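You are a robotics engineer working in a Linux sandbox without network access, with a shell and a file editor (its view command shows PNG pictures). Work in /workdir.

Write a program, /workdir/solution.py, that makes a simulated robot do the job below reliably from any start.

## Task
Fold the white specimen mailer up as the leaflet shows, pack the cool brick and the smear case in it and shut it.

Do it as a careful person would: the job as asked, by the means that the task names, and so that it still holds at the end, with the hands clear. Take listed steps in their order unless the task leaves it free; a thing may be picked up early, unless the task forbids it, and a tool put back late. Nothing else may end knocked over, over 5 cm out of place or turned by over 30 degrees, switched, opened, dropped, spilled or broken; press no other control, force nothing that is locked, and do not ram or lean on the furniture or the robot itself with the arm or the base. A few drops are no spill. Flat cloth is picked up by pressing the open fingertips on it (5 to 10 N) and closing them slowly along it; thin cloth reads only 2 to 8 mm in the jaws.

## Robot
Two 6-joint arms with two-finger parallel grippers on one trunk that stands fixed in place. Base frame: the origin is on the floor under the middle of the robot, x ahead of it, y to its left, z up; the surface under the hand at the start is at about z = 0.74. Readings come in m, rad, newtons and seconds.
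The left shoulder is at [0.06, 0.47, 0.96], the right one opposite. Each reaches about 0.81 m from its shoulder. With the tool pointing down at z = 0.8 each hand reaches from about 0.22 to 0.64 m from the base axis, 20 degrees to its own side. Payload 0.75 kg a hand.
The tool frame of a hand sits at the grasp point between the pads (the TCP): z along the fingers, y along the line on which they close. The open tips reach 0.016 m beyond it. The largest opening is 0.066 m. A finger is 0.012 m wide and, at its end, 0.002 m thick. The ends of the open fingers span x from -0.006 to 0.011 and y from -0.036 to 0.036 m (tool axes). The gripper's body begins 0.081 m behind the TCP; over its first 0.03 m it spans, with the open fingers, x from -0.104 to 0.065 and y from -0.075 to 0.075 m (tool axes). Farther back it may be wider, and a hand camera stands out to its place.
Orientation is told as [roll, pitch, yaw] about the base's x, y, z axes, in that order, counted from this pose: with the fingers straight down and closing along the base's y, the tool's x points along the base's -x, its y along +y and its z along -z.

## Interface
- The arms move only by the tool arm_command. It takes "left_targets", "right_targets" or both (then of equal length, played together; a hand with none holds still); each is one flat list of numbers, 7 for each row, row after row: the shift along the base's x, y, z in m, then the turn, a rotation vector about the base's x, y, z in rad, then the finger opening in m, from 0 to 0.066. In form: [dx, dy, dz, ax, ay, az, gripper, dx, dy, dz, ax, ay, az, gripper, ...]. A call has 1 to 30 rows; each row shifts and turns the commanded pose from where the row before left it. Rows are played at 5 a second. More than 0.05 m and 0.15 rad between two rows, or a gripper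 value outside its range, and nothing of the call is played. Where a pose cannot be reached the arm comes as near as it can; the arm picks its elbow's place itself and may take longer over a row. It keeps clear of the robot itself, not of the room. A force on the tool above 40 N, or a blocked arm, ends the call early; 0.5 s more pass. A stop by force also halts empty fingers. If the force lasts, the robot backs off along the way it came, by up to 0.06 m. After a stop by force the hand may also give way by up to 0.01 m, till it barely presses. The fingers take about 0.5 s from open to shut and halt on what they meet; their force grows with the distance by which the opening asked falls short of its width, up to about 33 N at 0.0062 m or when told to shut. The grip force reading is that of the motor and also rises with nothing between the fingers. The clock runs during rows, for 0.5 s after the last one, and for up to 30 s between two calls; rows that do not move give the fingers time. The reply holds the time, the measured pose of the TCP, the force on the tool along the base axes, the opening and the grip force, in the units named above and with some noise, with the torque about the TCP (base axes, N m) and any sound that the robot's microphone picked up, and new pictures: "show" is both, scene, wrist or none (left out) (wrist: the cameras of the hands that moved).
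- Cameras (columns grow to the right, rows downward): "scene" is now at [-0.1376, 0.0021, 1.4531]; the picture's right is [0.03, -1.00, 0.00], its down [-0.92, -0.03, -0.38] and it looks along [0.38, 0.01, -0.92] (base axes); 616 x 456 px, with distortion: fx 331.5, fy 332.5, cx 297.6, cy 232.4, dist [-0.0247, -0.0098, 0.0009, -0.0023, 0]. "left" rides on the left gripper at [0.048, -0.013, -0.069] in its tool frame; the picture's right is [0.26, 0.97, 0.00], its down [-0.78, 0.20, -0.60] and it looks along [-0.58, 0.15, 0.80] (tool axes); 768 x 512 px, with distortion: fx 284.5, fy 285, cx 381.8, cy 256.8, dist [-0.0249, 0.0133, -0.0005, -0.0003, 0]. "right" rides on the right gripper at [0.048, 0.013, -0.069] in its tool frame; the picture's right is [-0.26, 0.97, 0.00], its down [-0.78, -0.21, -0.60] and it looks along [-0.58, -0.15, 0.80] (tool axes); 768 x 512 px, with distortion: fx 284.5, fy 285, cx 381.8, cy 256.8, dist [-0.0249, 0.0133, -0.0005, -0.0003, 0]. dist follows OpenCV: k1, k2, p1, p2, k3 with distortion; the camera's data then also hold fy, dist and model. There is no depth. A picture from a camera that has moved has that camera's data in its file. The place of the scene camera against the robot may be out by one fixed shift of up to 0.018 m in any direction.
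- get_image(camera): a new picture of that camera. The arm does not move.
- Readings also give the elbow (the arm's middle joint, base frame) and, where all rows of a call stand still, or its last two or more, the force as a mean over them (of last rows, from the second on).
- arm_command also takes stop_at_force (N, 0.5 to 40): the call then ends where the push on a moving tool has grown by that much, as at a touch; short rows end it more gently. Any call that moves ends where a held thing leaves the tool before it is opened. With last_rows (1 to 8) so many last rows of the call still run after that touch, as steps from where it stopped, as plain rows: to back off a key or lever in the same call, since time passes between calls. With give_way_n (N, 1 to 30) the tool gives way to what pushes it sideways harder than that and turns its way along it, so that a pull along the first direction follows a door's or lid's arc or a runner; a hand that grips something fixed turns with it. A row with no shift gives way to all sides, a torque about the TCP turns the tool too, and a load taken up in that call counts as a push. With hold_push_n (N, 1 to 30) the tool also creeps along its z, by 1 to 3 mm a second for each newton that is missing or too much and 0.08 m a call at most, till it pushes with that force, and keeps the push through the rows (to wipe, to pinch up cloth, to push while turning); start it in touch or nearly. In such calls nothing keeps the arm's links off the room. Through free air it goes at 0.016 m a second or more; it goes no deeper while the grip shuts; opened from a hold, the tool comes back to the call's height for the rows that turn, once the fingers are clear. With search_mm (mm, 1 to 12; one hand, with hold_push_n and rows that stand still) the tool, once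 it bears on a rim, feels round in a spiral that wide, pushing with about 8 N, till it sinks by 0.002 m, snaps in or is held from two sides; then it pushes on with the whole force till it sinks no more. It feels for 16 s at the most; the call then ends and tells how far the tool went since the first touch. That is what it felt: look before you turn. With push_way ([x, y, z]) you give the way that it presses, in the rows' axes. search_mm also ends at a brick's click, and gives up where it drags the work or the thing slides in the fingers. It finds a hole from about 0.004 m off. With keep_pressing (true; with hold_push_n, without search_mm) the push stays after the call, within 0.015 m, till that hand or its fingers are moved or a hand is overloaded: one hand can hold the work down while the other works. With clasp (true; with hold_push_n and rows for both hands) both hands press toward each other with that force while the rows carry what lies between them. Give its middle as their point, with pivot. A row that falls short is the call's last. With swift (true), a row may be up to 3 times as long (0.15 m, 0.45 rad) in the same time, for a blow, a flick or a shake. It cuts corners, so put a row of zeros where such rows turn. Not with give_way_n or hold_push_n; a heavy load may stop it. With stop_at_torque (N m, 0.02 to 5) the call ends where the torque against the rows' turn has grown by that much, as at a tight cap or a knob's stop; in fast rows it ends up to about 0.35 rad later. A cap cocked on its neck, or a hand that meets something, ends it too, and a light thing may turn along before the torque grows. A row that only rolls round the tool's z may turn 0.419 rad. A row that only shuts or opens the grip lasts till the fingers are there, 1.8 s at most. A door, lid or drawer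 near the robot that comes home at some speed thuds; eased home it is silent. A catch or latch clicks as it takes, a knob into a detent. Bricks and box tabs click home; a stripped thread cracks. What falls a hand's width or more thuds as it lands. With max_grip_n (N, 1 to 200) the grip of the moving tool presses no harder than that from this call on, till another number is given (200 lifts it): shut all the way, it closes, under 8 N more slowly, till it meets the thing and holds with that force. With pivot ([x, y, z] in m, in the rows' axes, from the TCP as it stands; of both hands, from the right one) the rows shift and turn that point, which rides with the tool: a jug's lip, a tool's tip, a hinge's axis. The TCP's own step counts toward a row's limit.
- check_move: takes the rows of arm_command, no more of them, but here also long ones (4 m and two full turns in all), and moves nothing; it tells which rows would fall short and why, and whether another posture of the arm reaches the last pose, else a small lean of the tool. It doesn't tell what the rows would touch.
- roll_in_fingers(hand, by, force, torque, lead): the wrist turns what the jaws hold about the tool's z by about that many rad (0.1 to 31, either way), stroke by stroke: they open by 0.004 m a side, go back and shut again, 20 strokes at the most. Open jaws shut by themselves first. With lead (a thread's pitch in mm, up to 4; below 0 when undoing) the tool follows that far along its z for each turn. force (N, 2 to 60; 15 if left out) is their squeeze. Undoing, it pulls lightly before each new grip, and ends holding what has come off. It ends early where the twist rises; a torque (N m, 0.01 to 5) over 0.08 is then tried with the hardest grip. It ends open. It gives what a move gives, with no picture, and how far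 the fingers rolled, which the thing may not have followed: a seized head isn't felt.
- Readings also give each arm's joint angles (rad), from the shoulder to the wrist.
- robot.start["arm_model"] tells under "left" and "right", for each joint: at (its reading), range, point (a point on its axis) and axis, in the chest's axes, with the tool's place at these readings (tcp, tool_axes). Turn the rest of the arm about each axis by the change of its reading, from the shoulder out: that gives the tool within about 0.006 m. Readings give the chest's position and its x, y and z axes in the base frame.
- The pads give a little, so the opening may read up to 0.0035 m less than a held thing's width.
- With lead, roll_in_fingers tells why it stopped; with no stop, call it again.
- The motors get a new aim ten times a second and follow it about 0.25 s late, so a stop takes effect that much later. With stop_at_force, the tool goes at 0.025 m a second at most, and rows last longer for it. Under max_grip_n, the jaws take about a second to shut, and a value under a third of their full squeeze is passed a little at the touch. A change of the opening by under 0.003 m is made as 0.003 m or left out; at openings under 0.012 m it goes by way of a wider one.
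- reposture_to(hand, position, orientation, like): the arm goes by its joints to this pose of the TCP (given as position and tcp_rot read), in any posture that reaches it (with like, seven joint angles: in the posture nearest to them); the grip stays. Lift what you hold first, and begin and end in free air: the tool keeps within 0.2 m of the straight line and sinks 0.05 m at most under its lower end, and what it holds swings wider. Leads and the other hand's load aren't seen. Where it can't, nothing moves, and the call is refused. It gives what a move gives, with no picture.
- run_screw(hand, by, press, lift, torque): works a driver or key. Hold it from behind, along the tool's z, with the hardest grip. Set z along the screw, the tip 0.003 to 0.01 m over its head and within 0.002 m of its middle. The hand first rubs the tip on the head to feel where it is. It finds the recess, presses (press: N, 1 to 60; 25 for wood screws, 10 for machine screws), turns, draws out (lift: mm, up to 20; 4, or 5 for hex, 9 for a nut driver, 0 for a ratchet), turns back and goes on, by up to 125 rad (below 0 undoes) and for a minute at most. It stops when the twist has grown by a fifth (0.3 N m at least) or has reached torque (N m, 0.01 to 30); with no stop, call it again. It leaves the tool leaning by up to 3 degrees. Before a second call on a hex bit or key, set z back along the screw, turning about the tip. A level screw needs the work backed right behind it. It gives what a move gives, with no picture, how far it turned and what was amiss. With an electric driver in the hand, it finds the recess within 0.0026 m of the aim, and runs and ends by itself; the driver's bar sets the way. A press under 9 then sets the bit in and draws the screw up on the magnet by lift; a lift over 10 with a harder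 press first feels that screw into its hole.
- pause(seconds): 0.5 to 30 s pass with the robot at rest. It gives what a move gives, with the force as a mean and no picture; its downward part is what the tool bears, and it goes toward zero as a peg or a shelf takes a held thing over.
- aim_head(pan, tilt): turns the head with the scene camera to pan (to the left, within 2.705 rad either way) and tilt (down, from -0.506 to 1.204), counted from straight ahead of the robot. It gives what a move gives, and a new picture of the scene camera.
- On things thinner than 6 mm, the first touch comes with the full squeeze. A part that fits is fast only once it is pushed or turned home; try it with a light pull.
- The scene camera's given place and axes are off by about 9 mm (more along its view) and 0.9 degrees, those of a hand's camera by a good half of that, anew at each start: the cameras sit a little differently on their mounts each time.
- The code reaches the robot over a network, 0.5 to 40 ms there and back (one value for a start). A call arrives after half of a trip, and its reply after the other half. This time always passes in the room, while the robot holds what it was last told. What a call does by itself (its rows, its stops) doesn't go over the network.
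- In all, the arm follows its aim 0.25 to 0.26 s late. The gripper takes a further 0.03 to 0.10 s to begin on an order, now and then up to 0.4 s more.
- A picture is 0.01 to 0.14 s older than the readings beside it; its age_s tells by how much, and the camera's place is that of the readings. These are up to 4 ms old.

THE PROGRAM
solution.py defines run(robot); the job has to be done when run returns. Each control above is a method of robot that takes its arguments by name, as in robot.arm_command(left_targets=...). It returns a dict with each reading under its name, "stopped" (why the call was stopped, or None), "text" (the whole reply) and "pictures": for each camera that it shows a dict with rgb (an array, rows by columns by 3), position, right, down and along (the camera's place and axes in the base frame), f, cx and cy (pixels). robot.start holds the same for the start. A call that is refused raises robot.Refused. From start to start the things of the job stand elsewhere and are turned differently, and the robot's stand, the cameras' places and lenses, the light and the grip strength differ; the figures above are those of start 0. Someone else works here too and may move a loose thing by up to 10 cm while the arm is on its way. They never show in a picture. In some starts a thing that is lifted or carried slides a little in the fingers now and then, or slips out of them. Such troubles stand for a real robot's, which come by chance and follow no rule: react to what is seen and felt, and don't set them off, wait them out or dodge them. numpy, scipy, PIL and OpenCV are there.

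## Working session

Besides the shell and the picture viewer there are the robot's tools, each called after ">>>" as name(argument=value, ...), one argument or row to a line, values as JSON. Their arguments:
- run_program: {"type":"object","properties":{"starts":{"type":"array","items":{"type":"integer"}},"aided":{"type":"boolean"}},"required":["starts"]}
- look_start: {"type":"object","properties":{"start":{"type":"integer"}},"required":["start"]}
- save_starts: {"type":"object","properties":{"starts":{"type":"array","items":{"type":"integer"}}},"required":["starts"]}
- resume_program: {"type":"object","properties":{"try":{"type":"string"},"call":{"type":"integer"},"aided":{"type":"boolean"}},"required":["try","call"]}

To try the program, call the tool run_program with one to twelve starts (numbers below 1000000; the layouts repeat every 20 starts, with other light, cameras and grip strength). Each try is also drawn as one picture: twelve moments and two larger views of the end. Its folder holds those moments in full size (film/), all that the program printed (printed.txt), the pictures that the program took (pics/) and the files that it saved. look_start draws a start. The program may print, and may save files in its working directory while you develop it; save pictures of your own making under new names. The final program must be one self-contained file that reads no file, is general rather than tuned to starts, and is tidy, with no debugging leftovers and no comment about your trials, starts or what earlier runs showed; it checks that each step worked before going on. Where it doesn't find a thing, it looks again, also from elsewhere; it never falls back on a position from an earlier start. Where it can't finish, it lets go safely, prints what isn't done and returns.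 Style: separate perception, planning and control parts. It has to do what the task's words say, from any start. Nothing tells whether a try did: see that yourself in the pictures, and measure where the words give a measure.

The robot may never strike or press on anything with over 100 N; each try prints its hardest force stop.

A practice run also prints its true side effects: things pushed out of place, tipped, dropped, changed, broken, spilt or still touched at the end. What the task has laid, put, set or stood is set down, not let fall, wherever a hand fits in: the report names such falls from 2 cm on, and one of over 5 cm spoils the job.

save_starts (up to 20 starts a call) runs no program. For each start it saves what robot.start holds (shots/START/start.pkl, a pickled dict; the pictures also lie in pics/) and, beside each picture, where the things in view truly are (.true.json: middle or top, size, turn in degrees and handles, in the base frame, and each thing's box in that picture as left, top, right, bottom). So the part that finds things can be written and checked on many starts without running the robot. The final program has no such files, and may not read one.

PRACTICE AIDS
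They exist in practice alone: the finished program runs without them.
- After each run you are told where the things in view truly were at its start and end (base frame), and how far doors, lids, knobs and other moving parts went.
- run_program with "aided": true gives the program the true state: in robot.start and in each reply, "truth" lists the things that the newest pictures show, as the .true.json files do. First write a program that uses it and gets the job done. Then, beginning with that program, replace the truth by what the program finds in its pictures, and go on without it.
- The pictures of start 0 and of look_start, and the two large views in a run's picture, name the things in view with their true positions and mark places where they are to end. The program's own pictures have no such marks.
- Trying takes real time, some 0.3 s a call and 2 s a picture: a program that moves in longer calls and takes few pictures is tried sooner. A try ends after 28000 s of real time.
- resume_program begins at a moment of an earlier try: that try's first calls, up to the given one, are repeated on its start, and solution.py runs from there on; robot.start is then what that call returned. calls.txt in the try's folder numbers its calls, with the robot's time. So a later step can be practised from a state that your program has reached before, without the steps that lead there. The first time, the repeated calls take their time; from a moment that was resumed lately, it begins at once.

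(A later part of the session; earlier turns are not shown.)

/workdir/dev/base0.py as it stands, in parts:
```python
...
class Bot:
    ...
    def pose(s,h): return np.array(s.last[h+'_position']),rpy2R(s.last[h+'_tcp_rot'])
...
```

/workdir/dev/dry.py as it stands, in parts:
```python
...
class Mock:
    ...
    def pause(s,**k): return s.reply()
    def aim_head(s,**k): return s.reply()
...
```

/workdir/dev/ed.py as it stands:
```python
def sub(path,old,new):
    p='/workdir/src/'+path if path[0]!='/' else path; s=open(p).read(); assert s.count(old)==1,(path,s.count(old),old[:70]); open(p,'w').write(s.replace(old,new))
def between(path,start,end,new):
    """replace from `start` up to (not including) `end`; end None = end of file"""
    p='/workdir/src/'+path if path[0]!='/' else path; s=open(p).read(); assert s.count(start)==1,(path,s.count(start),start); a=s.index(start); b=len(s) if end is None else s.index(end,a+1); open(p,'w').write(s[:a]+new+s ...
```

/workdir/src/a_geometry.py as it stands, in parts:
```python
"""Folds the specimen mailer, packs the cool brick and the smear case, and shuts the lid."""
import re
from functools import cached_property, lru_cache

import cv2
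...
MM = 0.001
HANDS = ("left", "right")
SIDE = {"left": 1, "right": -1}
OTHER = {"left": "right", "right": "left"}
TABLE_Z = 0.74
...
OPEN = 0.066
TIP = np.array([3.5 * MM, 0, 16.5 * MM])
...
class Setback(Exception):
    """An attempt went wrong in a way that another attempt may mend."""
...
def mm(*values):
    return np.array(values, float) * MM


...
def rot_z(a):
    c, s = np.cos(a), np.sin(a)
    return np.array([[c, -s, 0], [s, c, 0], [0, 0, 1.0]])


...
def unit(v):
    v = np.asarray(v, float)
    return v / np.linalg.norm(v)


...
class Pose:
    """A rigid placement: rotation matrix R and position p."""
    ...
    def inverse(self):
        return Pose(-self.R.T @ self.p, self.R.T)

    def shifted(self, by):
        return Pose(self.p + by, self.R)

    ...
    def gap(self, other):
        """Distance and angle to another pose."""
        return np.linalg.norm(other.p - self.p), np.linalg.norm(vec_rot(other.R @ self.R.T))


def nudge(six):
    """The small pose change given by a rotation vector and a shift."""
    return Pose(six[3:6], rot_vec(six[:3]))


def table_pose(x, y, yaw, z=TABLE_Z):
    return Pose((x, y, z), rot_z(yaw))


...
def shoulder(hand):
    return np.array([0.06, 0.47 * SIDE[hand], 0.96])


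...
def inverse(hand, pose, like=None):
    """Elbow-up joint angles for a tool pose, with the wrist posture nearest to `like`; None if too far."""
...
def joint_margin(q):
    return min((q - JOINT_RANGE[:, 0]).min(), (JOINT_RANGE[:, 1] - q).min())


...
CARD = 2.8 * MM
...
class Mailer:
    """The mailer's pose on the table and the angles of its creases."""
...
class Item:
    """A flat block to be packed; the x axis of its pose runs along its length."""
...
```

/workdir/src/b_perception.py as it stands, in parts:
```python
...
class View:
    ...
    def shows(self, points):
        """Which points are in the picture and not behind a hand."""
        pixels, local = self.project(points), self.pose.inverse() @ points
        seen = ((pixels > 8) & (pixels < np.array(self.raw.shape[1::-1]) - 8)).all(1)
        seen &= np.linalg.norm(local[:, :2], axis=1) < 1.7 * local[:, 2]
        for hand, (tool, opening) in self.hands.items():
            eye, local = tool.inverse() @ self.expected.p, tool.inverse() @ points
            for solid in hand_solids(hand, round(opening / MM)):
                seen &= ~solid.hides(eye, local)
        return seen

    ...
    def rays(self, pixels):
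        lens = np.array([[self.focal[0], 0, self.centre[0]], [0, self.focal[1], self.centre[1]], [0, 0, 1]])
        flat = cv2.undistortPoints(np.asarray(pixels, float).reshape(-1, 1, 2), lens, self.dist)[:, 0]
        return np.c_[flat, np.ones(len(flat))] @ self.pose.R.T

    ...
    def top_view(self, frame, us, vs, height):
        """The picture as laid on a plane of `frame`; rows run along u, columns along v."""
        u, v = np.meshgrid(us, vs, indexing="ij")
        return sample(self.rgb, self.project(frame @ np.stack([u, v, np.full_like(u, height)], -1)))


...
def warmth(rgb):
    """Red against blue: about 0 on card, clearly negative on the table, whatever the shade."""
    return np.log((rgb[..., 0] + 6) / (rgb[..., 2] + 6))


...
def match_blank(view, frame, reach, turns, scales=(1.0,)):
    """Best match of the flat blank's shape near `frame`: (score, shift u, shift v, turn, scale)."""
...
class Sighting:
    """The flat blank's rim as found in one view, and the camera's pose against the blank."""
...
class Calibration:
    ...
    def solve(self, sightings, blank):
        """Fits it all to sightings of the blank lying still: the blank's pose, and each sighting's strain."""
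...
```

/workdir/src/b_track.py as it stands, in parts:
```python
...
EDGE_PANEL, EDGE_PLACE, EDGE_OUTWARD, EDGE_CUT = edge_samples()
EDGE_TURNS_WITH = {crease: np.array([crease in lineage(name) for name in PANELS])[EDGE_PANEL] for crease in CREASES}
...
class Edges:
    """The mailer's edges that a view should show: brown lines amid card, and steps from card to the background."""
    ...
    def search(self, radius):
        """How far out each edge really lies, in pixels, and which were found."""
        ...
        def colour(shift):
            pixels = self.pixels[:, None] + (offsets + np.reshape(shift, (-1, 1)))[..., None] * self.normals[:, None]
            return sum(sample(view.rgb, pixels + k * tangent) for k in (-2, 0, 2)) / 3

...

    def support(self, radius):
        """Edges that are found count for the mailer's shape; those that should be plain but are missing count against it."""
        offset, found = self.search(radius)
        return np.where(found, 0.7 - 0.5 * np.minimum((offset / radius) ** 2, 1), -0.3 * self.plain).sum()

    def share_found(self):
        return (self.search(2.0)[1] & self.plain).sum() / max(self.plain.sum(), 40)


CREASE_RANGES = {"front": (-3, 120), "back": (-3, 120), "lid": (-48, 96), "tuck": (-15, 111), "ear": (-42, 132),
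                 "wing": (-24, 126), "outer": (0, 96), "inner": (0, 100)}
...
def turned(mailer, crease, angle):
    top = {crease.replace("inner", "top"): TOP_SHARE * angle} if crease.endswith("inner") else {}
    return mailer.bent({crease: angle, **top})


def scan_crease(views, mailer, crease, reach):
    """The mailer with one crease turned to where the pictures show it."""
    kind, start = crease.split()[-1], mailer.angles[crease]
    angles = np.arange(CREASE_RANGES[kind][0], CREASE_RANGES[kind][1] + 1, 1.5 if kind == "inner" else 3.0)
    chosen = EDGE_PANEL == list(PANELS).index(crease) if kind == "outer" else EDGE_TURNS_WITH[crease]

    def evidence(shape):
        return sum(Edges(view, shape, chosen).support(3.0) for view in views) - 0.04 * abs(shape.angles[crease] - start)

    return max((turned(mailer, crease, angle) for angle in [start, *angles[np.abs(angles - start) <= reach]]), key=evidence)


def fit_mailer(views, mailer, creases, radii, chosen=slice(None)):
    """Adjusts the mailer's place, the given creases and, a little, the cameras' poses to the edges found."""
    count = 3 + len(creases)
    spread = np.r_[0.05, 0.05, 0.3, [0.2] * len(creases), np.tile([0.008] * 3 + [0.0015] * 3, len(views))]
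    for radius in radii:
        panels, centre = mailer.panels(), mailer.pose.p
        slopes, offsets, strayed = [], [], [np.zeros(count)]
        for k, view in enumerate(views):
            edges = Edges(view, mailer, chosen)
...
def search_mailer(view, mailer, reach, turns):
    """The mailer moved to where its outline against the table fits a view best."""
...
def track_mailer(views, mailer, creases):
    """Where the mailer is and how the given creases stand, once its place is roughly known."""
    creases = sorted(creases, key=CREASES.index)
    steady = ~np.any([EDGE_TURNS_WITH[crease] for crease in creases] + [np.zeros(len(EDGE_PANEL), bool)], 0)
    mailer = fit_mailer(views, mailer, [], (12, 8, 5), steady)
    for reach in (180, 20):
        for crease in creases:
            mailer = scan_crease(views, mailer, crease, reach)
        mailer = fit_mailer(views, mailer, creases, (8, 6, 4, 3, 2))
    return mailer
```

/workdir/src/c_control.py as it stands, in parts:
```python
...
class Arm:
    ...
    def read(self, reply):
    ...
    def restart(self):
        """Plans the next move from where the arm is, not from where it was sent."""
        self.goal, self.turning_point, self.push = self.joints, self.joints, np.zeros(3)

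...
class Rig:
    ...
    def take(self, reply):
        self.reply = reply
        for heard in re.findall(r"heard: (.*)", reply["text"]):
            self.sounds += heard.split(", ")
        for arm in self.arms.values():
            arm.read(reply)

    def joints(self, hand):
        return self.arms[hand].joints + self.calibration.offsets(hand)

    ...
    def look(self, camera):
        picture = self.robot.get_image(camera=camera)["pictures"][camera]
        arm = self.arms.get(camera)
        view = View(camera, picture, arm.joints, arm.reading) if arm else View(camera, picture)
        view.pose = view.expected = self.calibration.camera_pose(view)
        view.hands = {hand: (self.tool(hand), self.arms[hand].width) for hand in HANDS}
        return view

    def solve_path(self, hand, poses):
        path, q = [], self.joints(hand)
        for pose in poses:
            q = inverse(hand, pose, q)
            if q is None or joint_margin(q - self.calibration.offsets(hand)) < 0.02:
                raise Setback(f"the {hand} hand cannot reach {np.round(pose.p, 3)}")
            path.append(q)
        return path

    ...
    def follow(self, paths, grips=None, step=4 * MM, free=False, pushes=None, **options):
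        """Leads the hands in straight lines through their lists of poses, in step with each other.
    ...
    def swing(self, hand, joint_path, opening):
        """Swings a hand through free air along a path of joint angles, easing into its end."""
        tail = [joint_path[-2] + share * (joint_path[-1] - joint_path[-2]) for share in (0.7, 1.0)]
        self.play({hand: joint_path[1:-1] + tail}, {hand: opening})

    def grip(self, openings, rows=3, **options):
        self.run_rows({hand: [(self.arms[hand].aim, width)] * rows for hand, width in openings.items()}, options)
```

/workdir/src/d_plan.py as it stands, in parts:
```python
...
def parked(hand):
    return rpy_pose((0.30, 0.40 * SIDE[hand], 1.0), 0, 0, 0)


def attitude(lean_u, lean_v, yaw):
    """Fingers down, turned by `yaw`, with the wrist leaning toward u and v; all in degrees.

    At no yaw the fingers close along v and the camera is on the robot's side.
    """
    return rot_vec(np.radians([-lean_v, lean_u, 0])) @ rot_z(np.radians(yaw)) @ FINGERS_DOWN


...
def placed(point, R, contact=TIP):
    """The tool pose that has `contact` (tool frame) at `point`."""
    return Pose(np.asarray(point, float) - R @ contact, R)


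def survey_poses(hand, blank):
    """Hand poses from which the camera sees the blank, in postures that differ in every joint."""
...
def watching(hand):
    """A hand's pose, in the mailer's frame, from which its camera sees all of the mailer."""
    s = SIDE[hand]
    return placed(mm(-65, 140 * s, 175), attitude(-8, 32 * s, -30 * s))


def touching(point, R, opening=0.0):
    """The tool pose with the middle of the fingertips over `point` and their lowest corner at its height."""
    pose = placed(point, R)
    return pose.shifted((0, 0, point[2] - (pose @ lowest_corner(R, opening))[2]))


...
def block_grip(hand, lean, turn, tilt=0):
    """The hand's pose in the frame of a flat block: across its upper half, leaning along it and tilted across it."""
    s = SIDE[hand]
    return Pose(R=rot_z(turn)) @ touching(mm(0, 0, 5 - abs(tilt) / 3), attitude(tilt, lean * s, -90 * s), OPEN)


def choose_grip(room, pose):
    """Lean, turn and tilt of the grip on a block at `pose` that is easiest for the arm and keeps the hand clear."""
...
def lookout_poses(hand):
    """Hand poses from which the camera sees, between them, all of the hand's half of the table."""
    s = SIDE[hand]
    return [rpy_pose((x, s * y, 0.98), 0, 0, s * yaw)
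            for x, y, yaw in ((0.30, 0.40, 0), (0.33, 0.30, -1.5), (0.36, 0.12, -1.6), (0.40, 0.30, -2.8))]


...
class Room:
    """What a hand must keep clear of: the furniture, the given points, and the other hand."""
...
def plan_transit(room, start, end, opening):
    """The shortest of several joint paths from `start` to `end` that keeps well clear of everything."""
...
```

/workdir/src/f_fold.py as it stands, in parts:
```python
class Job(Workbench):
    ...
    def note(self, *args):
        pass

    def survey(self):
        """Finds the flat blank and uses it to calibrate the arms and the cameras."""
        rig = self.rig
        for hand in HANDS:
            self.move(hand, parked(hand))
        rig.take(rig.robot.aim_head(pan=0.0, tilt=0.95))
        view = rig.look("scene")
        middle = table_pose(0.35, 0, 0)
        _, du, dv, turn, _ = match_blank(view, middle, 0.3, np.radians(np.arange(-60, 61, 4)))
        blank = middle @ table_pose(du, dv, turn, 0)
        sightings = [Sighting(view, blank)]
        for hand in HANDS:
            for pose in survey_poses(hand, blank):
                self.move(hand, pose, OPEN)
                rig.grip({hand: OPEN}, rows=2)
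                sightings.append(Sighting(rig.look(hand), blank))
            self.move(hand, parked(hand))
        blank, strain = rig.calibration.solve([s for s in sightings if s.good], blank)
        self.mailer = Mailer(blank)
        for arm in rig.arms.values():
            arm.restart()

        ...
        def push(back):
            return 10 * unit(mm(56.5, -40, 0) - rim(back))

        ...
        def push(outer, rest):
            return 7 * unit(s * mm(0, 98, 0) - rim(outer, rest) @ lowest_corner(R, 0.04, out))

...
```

```bash
cd /workdir && python3 - <<'E'
exec(open('/workdir/dev/ed.py').read())
f='b_track.py'
between(f,'    def support(self','    def share_found','''    def support(self, radius, penalty):
        """Edges that are found count for the mailer's shape; plain ones that are missing count against it."""
        offset, found = self.search(radius)
        return np.where(found, 0.7 - 0.5 * np.minimum((offset / radius) ** 2, 1), -penalty * self.plain).sum()

''')
between(f,'def scan_crease','def fit_mailer','''def scan_crease(views, mailer, crease, reach):
    """The mailer with one crease turned to where the pictures show it."""
    kind, start = crease.split()[-1], mailer.angles[crease]
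    angles = start + np.arange(-reach, reach + 1, 1.5 if kind == "inner" else 3.0)
    angles = np.unique(np.clip(angles, *CREASE_RANGES[kind]))
    chosen = EDGE_PANEL == list(PANELS).index(crease) if kind == "outer" else EDGE_TURNS_WITH[crease]

    def evidence(shape, edges=slice(None), penalty=1.2):
        support = sum(Edges(view, shape, edges).support(3.0, penalty) for view in views)
        return support - 0.1 * penalty * abs(shape.angles[crease] - start)

    scores = np.array([evidence(turned(mailer, crease, angle), chosen, 0.3) for angle in angles])
    peaks = [k for k in np.argsort(-scores) if scores[k] == scores[max(k - 3, 0):k + 4].max()]
    shapes = [turned(mailer, crease, angles[k]) for k in peaks[:3]]
    if kind == "outer":
        shapes = [scan_crease(views, shape, crease.replace("outer", "inner"), reach) for shape in shapes]
    return max(shapes + [mailer], key=evidence)


''')
sub(f,'for reach in (180, 20):','for reach in (180, 18):')
sub('b_perception.py','''        for hand, (tool, opening) in self.hands.items():''','''        rays = points - self.pose.p
        if self.camera == "scene":
            seen &= self.pose.p[2] + rays[:, 2] * (PLATFORM_FRONT - 0.01 - self.pose.p[0]) / rays[:, 0] > PLATFORM_TOP - 0.01
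        for hand, (tool, opening) in self.hands.items():''')
sub('b_perception.py','"""Which points are in the picture and not behind a hand."""','"""Which points are in the picture, and behind neither the robot\'s deck nor a hand."""')
E
python3 dev/vt.py '070_start[18]/m_' 2>&1 | cut -c1-200
```

```text
070_start1/m_049 [ 2.9 -1.9] -0.7 | 0.98 0.98 | 0.1 0.2s
070_start1/m_085 [ 2.9 -2.1] -0.5 | 0.98 0.98 | 0.1 0.2s
070_start1/m_094 [ 2.7 -1.9] -0.4 | 0.97 0.97 | 0.1 0.2s
070_start1/m_106 [ 2.9 -2. ] -0.2 back=-0(-0.2) lid=5(+0.4) | 0.98 0.97 | 0.2 0.8s
070_start1/m_121 [ 2.9 -3.1] -0.6 back=44(-0.3) lid=5(+0.2) | 0.99 0.99 1.0 | 0.4 0.3 1.8s
070_start1/m_135 [ 2.5 -3. ] -0.6 front=31 back=43(-1.3) lid=6(+1.5) | 0.97 0.96 0.99 | 0.3 0.2 2.1s
070_start1/m_155 [ 2.  -2.8] -0.6 front=32(+0.2) back=83(-2.7) lid=-19 | 0.93 0.95 0.98 | 0.5 1.0 2.4s
070_start1/m_170 [ 2.9 -2.7] -0.9 front=88 back=85 lid=-25 LBE=-21(-0.0) LFE=-13(+0.3) RBE=-21(+0.2) RFE=-13(+0.2) | 0.89 0.93 0.94 0.94 | 0.2 0.9 0.6 7.3s
070_start1/m_191 [ 2.8 -3.4] -0.7 front=84 back=78 lid=-25 LBE=88(-1.4) LFE=87(-2.4) RBE=-21(+0.4) RFE=-12(+0.5) | 0.94 0.97 0.94 0.9 | 0.3 0.6 0.8 6.8s
070_start1/m_212 [ 2.6 -3.2] -0.7 front=84 back=78 lid=-25 LBE=88(-1.6) LFE=87(-2.3) RBE=91(-1.3) RFE=86(-1.3) | 0.99 0.99 0.93 0.91 | 0.3 0.3 0.5 7.0s
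070_start1/m_231 [ 2.8 -3.2] -0.8 front=89 back=86 lid=-20 LBE=88(-1.5) LFE=87(-2.1) RBE=91(-1.0) RFE=86(-1.0) | 0.98 0.98 0.92 0.91 | 0.2 0.4 0.6 7.3s
070_start1/m_267 [ 3.2 -3.2] -0.5 front=88 back=88 lid=-23 RO=88(-1.7) RI=92(-6.7) | 0.98 0.98 0.97 0.8 | 0.5 0.8 0.7 7.3s
070_start1/m_312 [ 3.2 -3.5] -0.6 front=91 back=88 lid=-24(-0.2) LO=-1(-0.7) LI=1(+0.5) | 0.72 0.95 0.93 0.79 | 0.6 0.9 0.8 7.2s
070_start1/m_333 [ 3.  -3.3] -0.4 lid=-25 | 0.97 0.96 0.92 0.84 | 0.8 1.1 0.6 1.7s
070_start1/m_354 [ 2.9 -3.2] -0.5 lid=-26 | 0.97 0.94 0.92 0.86 | 0.6 0.6 0.7 1.6s
070_start1/m_392 [ 3.  -3.2] -0.3 lid=-26 tuck=64(+0.7) RW=89(-0.9) | 0.96 0.96 0.92 0.8 | 1.0 0.7 0.5 3.2s
070_start1/m_419 [ 3.3 -3. ] -0.5 lid=-25 tuck=63(+0.0) LW=90(-1.4) RW=89(-0.9) | 0.97 0.96 0.91 0.8 | 0.9 0.5 0.6 4.1s
070_start1/m_439 [ 3.  -3.3] -0.4 lid=92(+0.8) tuck=84(-4.6) | 0.97 0.97 0.93 0.91 | 1.4 0.5 2.2 2.0s
070_start8/m_049 [-2.1  2. ] 0.1 | 0.97 0.97 | 0.1 0.2s
070_start8/m_084 [-2.4  1.7] 0.2 | 0.93 0.94 | 0.1 0.2s
070_start8/m_096 [-2.1  2.1] 0.3 back=0(+0.4) lid=1(-0.4) | 0.98 0.98 | 0.2 0.8s
070_start8/m_111 [-2.6  2.1] 0.3 back=44(-0.6) lid=10(+5.0) | 0.98 0.98 0.99 | 0.3 0.7 1.5s
070_start8/m_125 [-0.7  3.4] -0.6 front=29 back=41(-4.0) lid=12(+8.2) | 0.95 0.94 0.81 | 2.1 2.3 2.3s
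070_start8/m_143 [-2.9  2.8] -0.1 front=34(+1.1) back=81(-0.8) lid=-28 | 0.88 0.9 0.86 | 1.3 1.5 2.4s
070_start8/m_160 [-2.2  2.7] 0.2 front=88 back=80 lid=-22 LBE=-11(-0.6) LFE=-13(+0.2) RBE=-10(+0.2) RFE=-13(+0.0) | 0.9 0.94 0.9 0.92 | 0.3 0.8 1.0 7.0s
070_start8/m_181 [-2.6  2.4] 0.4 front=81 back=71 lid=-25 LBE=89(-1.2) LFE=84(-2.5) RBE=-10(+0.2) RFE=-13(+0.3) | 0.97 0.98 0.89 0.84 | 0.5 1.0 0.7 6.8s
```

```bash
cd /workdir && python3 - <<'E'
exec(open('/workdir/dev/ed.py').read())
between('b_track.py','def place_mailer','def track_mailer','''def locate_mailer(scene, mailer):
    """The mailer moved to where the scene camera shows it, or None if it does not."""
    best, most = None, 0.35
    for reach, widest in ((0.03, 12), (0.12, 36), (0.2, 72)):
        found = search_mailer(scene, mailer, reach, np.radians(np.arange(-widest, widest + 1, 4)))
        found = fit_mailer([scene], found, [], (8, 4, 4))
        share, scene.pose = Edges(scene, found).share_found(), scene.expected
        if share > most + 0.05:
            best, most = found, share
        if most > 0.8 - 2 * (reach - 0.03):
            break
    return best


''')
s=open('/workdir/snaps/src_070/b_track.py').read()
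E
grep -n "def locate_item" src/b_track.py || echo "item finder lost"
cat >> src/b_track.py <<'E'


# ---- the things to be packed ----

def paint(rgb, item):
    """Where a top view has the item's colour."""
    if item.colour == "red":
        return rgb[..., 0] > 1.5 * rgb[..., 1:].max(-1) + 10
    warm, lit = warmth(rgb), rgb[..., 2] >= 0.55 * np.percentile(rgb[..., 2], 95)
    return lit & (warm < min(np.percentile(warm[lit], 35), -0.2) - 0.3)


def locate_item(view, item, near, reach):
    """The pose of an item that lies flat within `reach` of a point at the level of its foot, or None."""
    cell, height = 1.5 * MM, item.size[2]
    us, vs = (np.arange(-r - 0.08, r + 0.08, cell) for r in np.broadcast_to(reach, 2))
    rgb = view.top_view(Pose(near), us, vs, height)
    painted = cv2.morphologyEx(np.uint8(paint(rgb, item)), cv2.MORPH_CLOSE, np.ones((9, 9), np.uint8))
    hulls = [cv2.convexHull(c) for c in cv2.findContours(painted, cv2.RETR_EXTERNAL, cv2.CHAIN_APPROX_SIMPLE)[0]]
    shares = np.array([cv2.contourArea(hull) for hull in hulls]) * cell ** 2 / np.prod(item.size[:2])
    if not ((shares > 0.2) & (shares < 2.2)).any():
        return None
    hull = hulls[np.argmin(np.abs(shares - 1.2))]
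    seen = -np.float32(rgb[..., 2] > 0.5 * np.percentile(rgb[..., 2], 95))
    cv2.fillPoly(seen, [hull], 1.0)
    column, row = hull[:, 0].mean(0).round().astype(int)
    centre, half, play = near + (us[row], vs[column], 0), 50, 24
    seen = np.pad(seen, half + play)[row:row + 2 * (half + play) + 1, column:column + 2 * (half + play) + 1]
    eye, best = view.pose.p - centre, (-np.inf, None)
    for yaw in np.radians(np.arange(-90, 90, 1.5)):
        corners = np.mgrid[-0.5:0.5:2j, -0.5:0.5:2j, 0:1:2j].reshape(3, -1).T * item.size @ rot_z(yaw).T
        corners = eye + (corners - eye) * (height - eye[2]) / (corners[:, 2:] - eye[2])
        shape = np.zeros((2 * half + 1, 2 * half + 1), np.float32)
        cv2.fillPoly(shape, [cv2.convexHull(np.int32(16 * (corners[:, 1::-1] / cell + half)))], 1.0, shift=4)
        scores = cv2.matchTemplate(seen, shape, cv2.TM_CCORR)
        if scores.max() > best[0]:
            shift = (np.argwhere(scores > scores.max() - 10).mean(0) - play) * cell
            best = (scores.max(), Pose(centre + (*shift, 0), rot_z(yaw)))
    return best[1]
E
cat > src/e_job.py <<'E'


class Workbench:
    """The rig together with what is known of the things on the table: looking, and the basic moves."""

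    def __init__(self, rig):
        self.rig = rig
        self.mailer = None
        self.items = [Item("cool brick", "blue", mm(100, 52, 16)), Item("smear case", "red", mm(84, 40, 16))]

    @property
    def angles(self):
        return self.mailer.angles

    # ---- looking ----

    def find_blank(self):
        """The scene camera's view of the flat blank, and roughly where that lies."""
        middle = table_pose(0.35, 0, 0)
        for pan, tilt in ((0.0, 0.95), (0.35, 1.05), (-0.35, 1.05)):
            self.rig.take(self.rig.robot.aim_head(pan=pan, tilt=tilt))
            self.wait(0.5)
            view = self.rig.look("scene")
            _, du, dv, turn, _ = match_blank(view, middle, 0.3, np.radians(np.arange(-60, 61, 4)))
            blank = middle @ table_pose(du, dv, turn, 0)
            sighting = Sighting(view, blank)
            if sighting.good:
                return sighting, blank
        raise Setback("the flat mailer is not to be seen")

    def survey(self):
        """Finds the flat blank and uses it to calibrate the arms and the cameras."""
        rig = self.rig
        self.park()
        first, blank = self.find_blank()
        sightings = [first]
        for hand in HANDS:
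            for pose in survey_poses(hand, blank):
                self.move(hand, pose, OPEN)
                self.wait(0.5)
                sightings.append(Sighting(rig.look(hand), blank))
            self.move(hand, parked(hand))
        if Sighting(rig.look("scene"), blank).camera.inverse().gap(first.camera.inverse())[0] > 6 * MM:
            raise Setback("the mailer was moved")
        sightings = [sighting for sighting in sightings if sighting.good]
        blank, strains = rig.calibration.solve(sightings, blank)
        for arm in rig.arms.values():
            arm.restart()
        agreeing = [sighting.view.camera for sighting, strain in zip(sightings, strains) if strain < 3]
        self.note("strains", strains.round(1))
        if min(agreeing.count(hand) for hand in HANDS) < 4:
            raise Setback("the pictures of the mailer do not agree")
        self.mailer = Mailer(blank)

    def measure(self, *creases):
        """Updates the mailer's pose and the given creases from the scene camera and the hands that stand back."""
        views = [self.rig.look("scene")]
        mailer = locate_mailer(views[0], self.mailer)
        if mailer is None:
            raise Setback("the mailer is not to be seen")
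        views += [self.rig.look(hand) for hand in HANDS if self.rig.tool(hand).gap(mailer.pose @ watching(hand))[0] < 0.08]
        self.mailer = track_mailer(views, mailer, creases)

    def confirm_place(self):
        """Makes sure that nobody has moved the mailer while a hand was on its way."""
        mailer = locate_mailer(self.rig.look("scene"), self.mailer)
        if mailer is not None and not mailer.pose.near(self.mailer.pose, 5 * MM, 0.05):
            self.mailer = mailer
            raise Setback("the mailer was moved")

    def find(self, item):
        """Searches the table for an item with the scene camera, then with the hands' cameras."""
        self.park()
        for camera, pose in [("scene", None)] + [(hand, pose) for hand in HANDS for pose in lookout_poses(hand)]:
            if pose is not None:
                self.move(OTHER[camera], parked(OTHER[camera]))
                self.move(camera, pose)
            item.pose = locate_item(self.rig.look(camera), item, np.array([0.38, 0, TABLE_Z]), (0.16, 0.6))
            if item.pose is not None:
                return
        raise Setback(f"the {item.name} is not to be seen")

    # ---- moving through free air ----

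    def room(self, hand, but=None):
        things = [thing for thing in [self.mailer, *self.items] if thing not in (None, but) and thing.pose is not None]
        points = np.vstack([np.zeros((0, 3))] + [thing.points() for thing in things])
        other = OTHER[hand]
        return Room(hand, points, self.rig.joints(other), self.rig.arms[other].width)

    def move(self, hand, pose, opening=None):
        """Takes a hand to a pose, round everything that is in the way."""
        arm = self.rig.arms[hand]
        opening = arm.grip if opening is None else opening
        end = inverse(hand, pose)
        if end is None or joint_margin(end) < 0.04:
            raise Setback(f"the {hand} hand cannot reach {np.round(pose.p, 3)}")
        self.rig.swing(hand, plan_transit(self.room(hand), self.rig.joints(hand), end, max(opening, arm.width)), opening)

    def move_both(self, poses):
        """Opens the hands and takes them to their poses, first the one that has reached farther across."""
        for hand in sorted(poses, key=lambda hand: SIDE[hand] * (self.rig.tool(hand) @ mm(0, 0, -100) - poses[hand].p)[1]):
            if not self.rig.tool(hand).near(poses[hand], 0.02, 0.15):
                self.move(hand, poses[hand], None if self.load(hand) else OPEN)

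    def stand_back(self, *hands):
        self.move_both({hand: self.mailer.pose @ watching(hand) for hand in hands})

    def park(self):
        self.move_both({hand: parked(hand) for hand in HANDS})

    def slide(self, hand, *shifts):
        """Shifts a hand in straight lines, each shift counted from where it is now."""
        start = self.rig.goal(hand)
        self.rig.follow({hand: [start.shifted(shift) for shift in shifts]}, step=12 * MM, free=True)

    def draw_back(self, hand, distance):
        self.slide(hand, -distance * self.rig.goal(hand).R[:, 2])

    def withdraw(self):
        """After a setback: lets go of the card and takes the hands out of the work, the higher one first."""
        rig = self.rig
        for hand in sorted(HANDS, key=lambda hand: -rig.tool(hand).p[2]):
            arm = rig.arms[hand]
            arm.restart()
            if self.room(hand).gap(rig.joints(hand), arm.width) < 15 * MM:
                with suppress(Setback):
                    if arm.grip < arm.width - MM and not self.load(hand):
                        rig.grip({hand: arm.width + 0.015}, max_grip_n=200)
                    back = -rig.goal(hand).R[:, 2] + (0, 0, 0.2)
                    self.slide(hand, 0.01 * back, 0.065 * back)

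    def wait(self, seconds):
        self.rig.take(self.rig.robot.pause(seconds=seconds))

    # ---- touching ----

    def lead(self, hand, poses, step_mm, pushes=None, openings=None, free=False):
        """Leads one hand through poses given in the mailer's frame, as are the pushes."""
        frame = self.mailer.pose
        self.rig.follow({hand: [frame @ pose for pose in poses]}, None if openings is None else {hand: openings},
                        step_mm * MM, free, None if pushes is None else {hand: np.array(pushes) @ frame.R.T})

    def trail(self, hand):
        """How far a hand's fingertips are from where they were sent."""
        return self.rig.tool(hand) @ TIP - self.rig.goal(hand) @ TIP

    def relax(self, hand):
        self.rig.follow({hand: [self.rig.tool(hand)]})

    def insist(self, hand):
        """Pushes harder till a loaded hand no longer trails sideways, where the arm is soft; gives the push."""
        rig, goal = self.rig, self.rig.goal(hand)
        sideways = unit(np.cross((0, 0, 1), goal.p - shoulder(hand)))
        for _ in range(4):
            trail = self.trail(hand) @ sideways
            if abs(trail) < 1.5 * MM:
                break
            rig.follow({hand: [goal] * 2}, pushes={hand: rig.arms[hand].push - np.clip(200 * trail, -2, 2) * sideways})
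        return self.mailer.pose.R.T @ rig.arms[hand].push

    def land(self, poses, force):
        """Sets fingertips down from just above and presses; gives how far above its pose each hand came to rest."""
        rig, rises = self.rig, dict.fromkeys(poses, 0.0)
        rig.follow({hand: [pose.shifted(mm(0, 0, 6))] for hand, pose in poses.items()}, step=6 * MM, free=True)
        for share in (0.3, 1, 1, 1):
            rig.follow({hand: [pose.shifted((0, 0, rises[hand]))] * 3 for hand, pose in poses.items()}, step=2 * MM,
                       pushes={hand: [(0, 0, -share * force), (0, 0, -(1 + share) / 2 * force), (0, 0, -force)]
                               for hand in poses})
            rises = {hand: rise + self.trail(hand)[2] for hand, rise in rises.items()}
            if max(abs(self.trail(hand)[2]) for hand in poses) < MM:
                break
        self.note("landed", {hand: round(rise / MM, 1) for hand, rise in rises.items()})
        return rises

    def approach(self, hand, pose, opening):
        """Brings a hand to a pose in the frame of the mailer, which nothing holds yet."""
        self.move(hand, self.mailer.pose @ pose, opening)
        self.confirm_place()

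    def hold(self, hand, u, v, R, opening=0.0, force=13):
        """Holds the mailer down at a point of a panel that lies flat."""
        pose = touching(mm(u, v, CARD / MM), R, opening)
        self.approach(hand, pose.shifted(mm(0, 0, 25)), opening)
        self.land({hand: self.mailer.pose @ pose}, force)

    def lead_braced(self, hand, poses, step_mm, pushes):
        """Leads a hand that pushes along the table, while the holding hand, soft sideways, leans against that push."""
        rig, holder, frame = self.rig, OTHER[hand], self.mailer.pose
        pushes, held = np.array(pushes) @ frame.R.T, rig.goal(holder)
        sideways = unit(np.cross((0, 0, 1), held.p - shoulder(holder)))
        braces = -0.45 * np.outer(pushes @ sideways, sideways) + rig.arms[holder].push * (0, 0, 1)
        rig.follow({hand: [frame @ pose for pose in poses], holder: [held]}, step=step_mm * MM,
                   pushes={hand: pushes, holder: braces})

    def lift_off(self, *hands):
        start = {hand: self.rig.tool(hand) for hand in hands}
        self.rig.follow({hand: [self.rig.goal(hand), start[hand].shifted(mm(0, 0, 4)), start[hand].shifted(mm(0, 0, 25))]
                         for hand in hands}, step=10 * MM, free=True)

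    def pinch(self, hand):
        """Shuts the jaws on a panel."""
        self.rig.grip({hand: 0.0})
        self.check_pinch(hand)

    def check_pinch(self, hand):
        if self.rig.arms[hand].width < 0.8 * MM:
            raise Setback(f"the {hand} hand does not hold the card")

    def pinch_wall(self, hand):
        """Holds the mailer by a finished side wall; gives the hand's pose in the mailer's frame."""
        pose = placed(mm(-22, SIDE[hand] * 95, 32), attitude(-28, 0, 0))
        self.approach(hand, pose @ Pose(mm(0, 0, -55)), 0.034)
        self.lead(hand, [pose], 8, free=True)
        self.pinch(hand)
        return pose

    def let_go_wall(self, hand):
        self.relax(hand)
        self.rig.grip({hand: 0.03})
        self.draw_back(hand, 0.055)

    # ---- carrying the items ----

    def load(self, hand):
        """The item that a hand carries, if it is still between the jaws."""
        for item in self.items:
            if item.hand == hand:
                if abs(self.rig.arms[hand].width - item.size[1]) < 7 * MM:
                    return item
                item.hand = None
        return None

    def check_load(self, hand, item):
        if self.load(hand) is not item:
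            raise Setback(f"the {item.name} is not in the jaws")

    def pick(self, item):
        """Takes an item from where it lies, unless a hand carries it already."""
        if item.hand and self.load(item.hand):
            return
        if item.pose is None:
            self.find(item)
        rig, hand = self.rig, "left" if item.pose.p[1] > 0 else "right"
        for _ in range(4):
            expected = item.pose
            lean, turn, tilt = choose_grip(self.room(hand, but=item), expected)
            grasp = expected @ block_grip(hand, lean, turn, tilt)
            self.move(hand, grasp.shifted(mm(0, 0, 80) + 0.025 * grasp.R[:, 0] * (1, 1, 0)), OPEN)
            self.look_at(item, hand)
            if item.pose.near(expected, 15 * MM, 0.2):
                break
        grasp = item.pose @ block_grip(hand, lean, turn, tilt)
        rig.follow({hand: [grasp.shifted(mm(0, 0, 65)), grasp.shifted(mm(0, 0, 25))]}, step=12 * MM, free=True)
        rig.follow({hand: [grasp]}, step=4 * MM)
        rig.grip({hand: 0.0}, rows=2, max_grip_n=14)
        item.pose, item.hand, item.grip = None, hand, block_grip(hand, lean, turn)
        self.check_load(hand, item)

    def look_at(self, item, camera):
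        """Updates the pose of an item from a camera that has it in view."""
        expected, item.pose = item.pose, locate_item(self.rig.look(camera), item, item.pose.p, 0.1)
        if item.pose is None:
            raise Setback(f"the {item.name} is not where it was")
        if item.pose.R[:, 0] @ expected.R[:, 0] < 0:
            item.pose = item.pose @ Pose(R=rot_z(np.pi))

    def set_down(self, item, pose):
        """Lowers a carried item from above `pose` till it rests, lets go of it and looks where it lies."""
        hand = item.hand
        self.check_load(hand, item)
        self.land({hand: pose @ item.grip}, 3)
        self.check_load(hand, item)
        self.rig.grip({hand: self.rig.arms[hand].width + 7 * MM}, max_grip_n=200)
        item.pose, item.hand = pose, None
        self.slide(hand, mm(0, 0, 30), mm(-8, 0, 80))
        self.look_at(item, hand)
E
python3 - <<'E'
exec(open('/workdir/dev/ed.py').read())
sub('a_geometry.py','import re\n','import re\nfrom contextlib import suppress\n')
sub('a_geometry.py','''

def nudge(six):''','''
    def near(self, other, distance, angle):
        return all(np.less(self.gap(other), (distance, angle)))


def nudge(six):''')
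E
```

```text
item finder lostTraceback (most recent call last):
  File "<stdin>", line 17, in <module>
FileNotFoundError: [Errno 2] No such file or directory: '/workdir/snaps/src_070/b_track.py'
```

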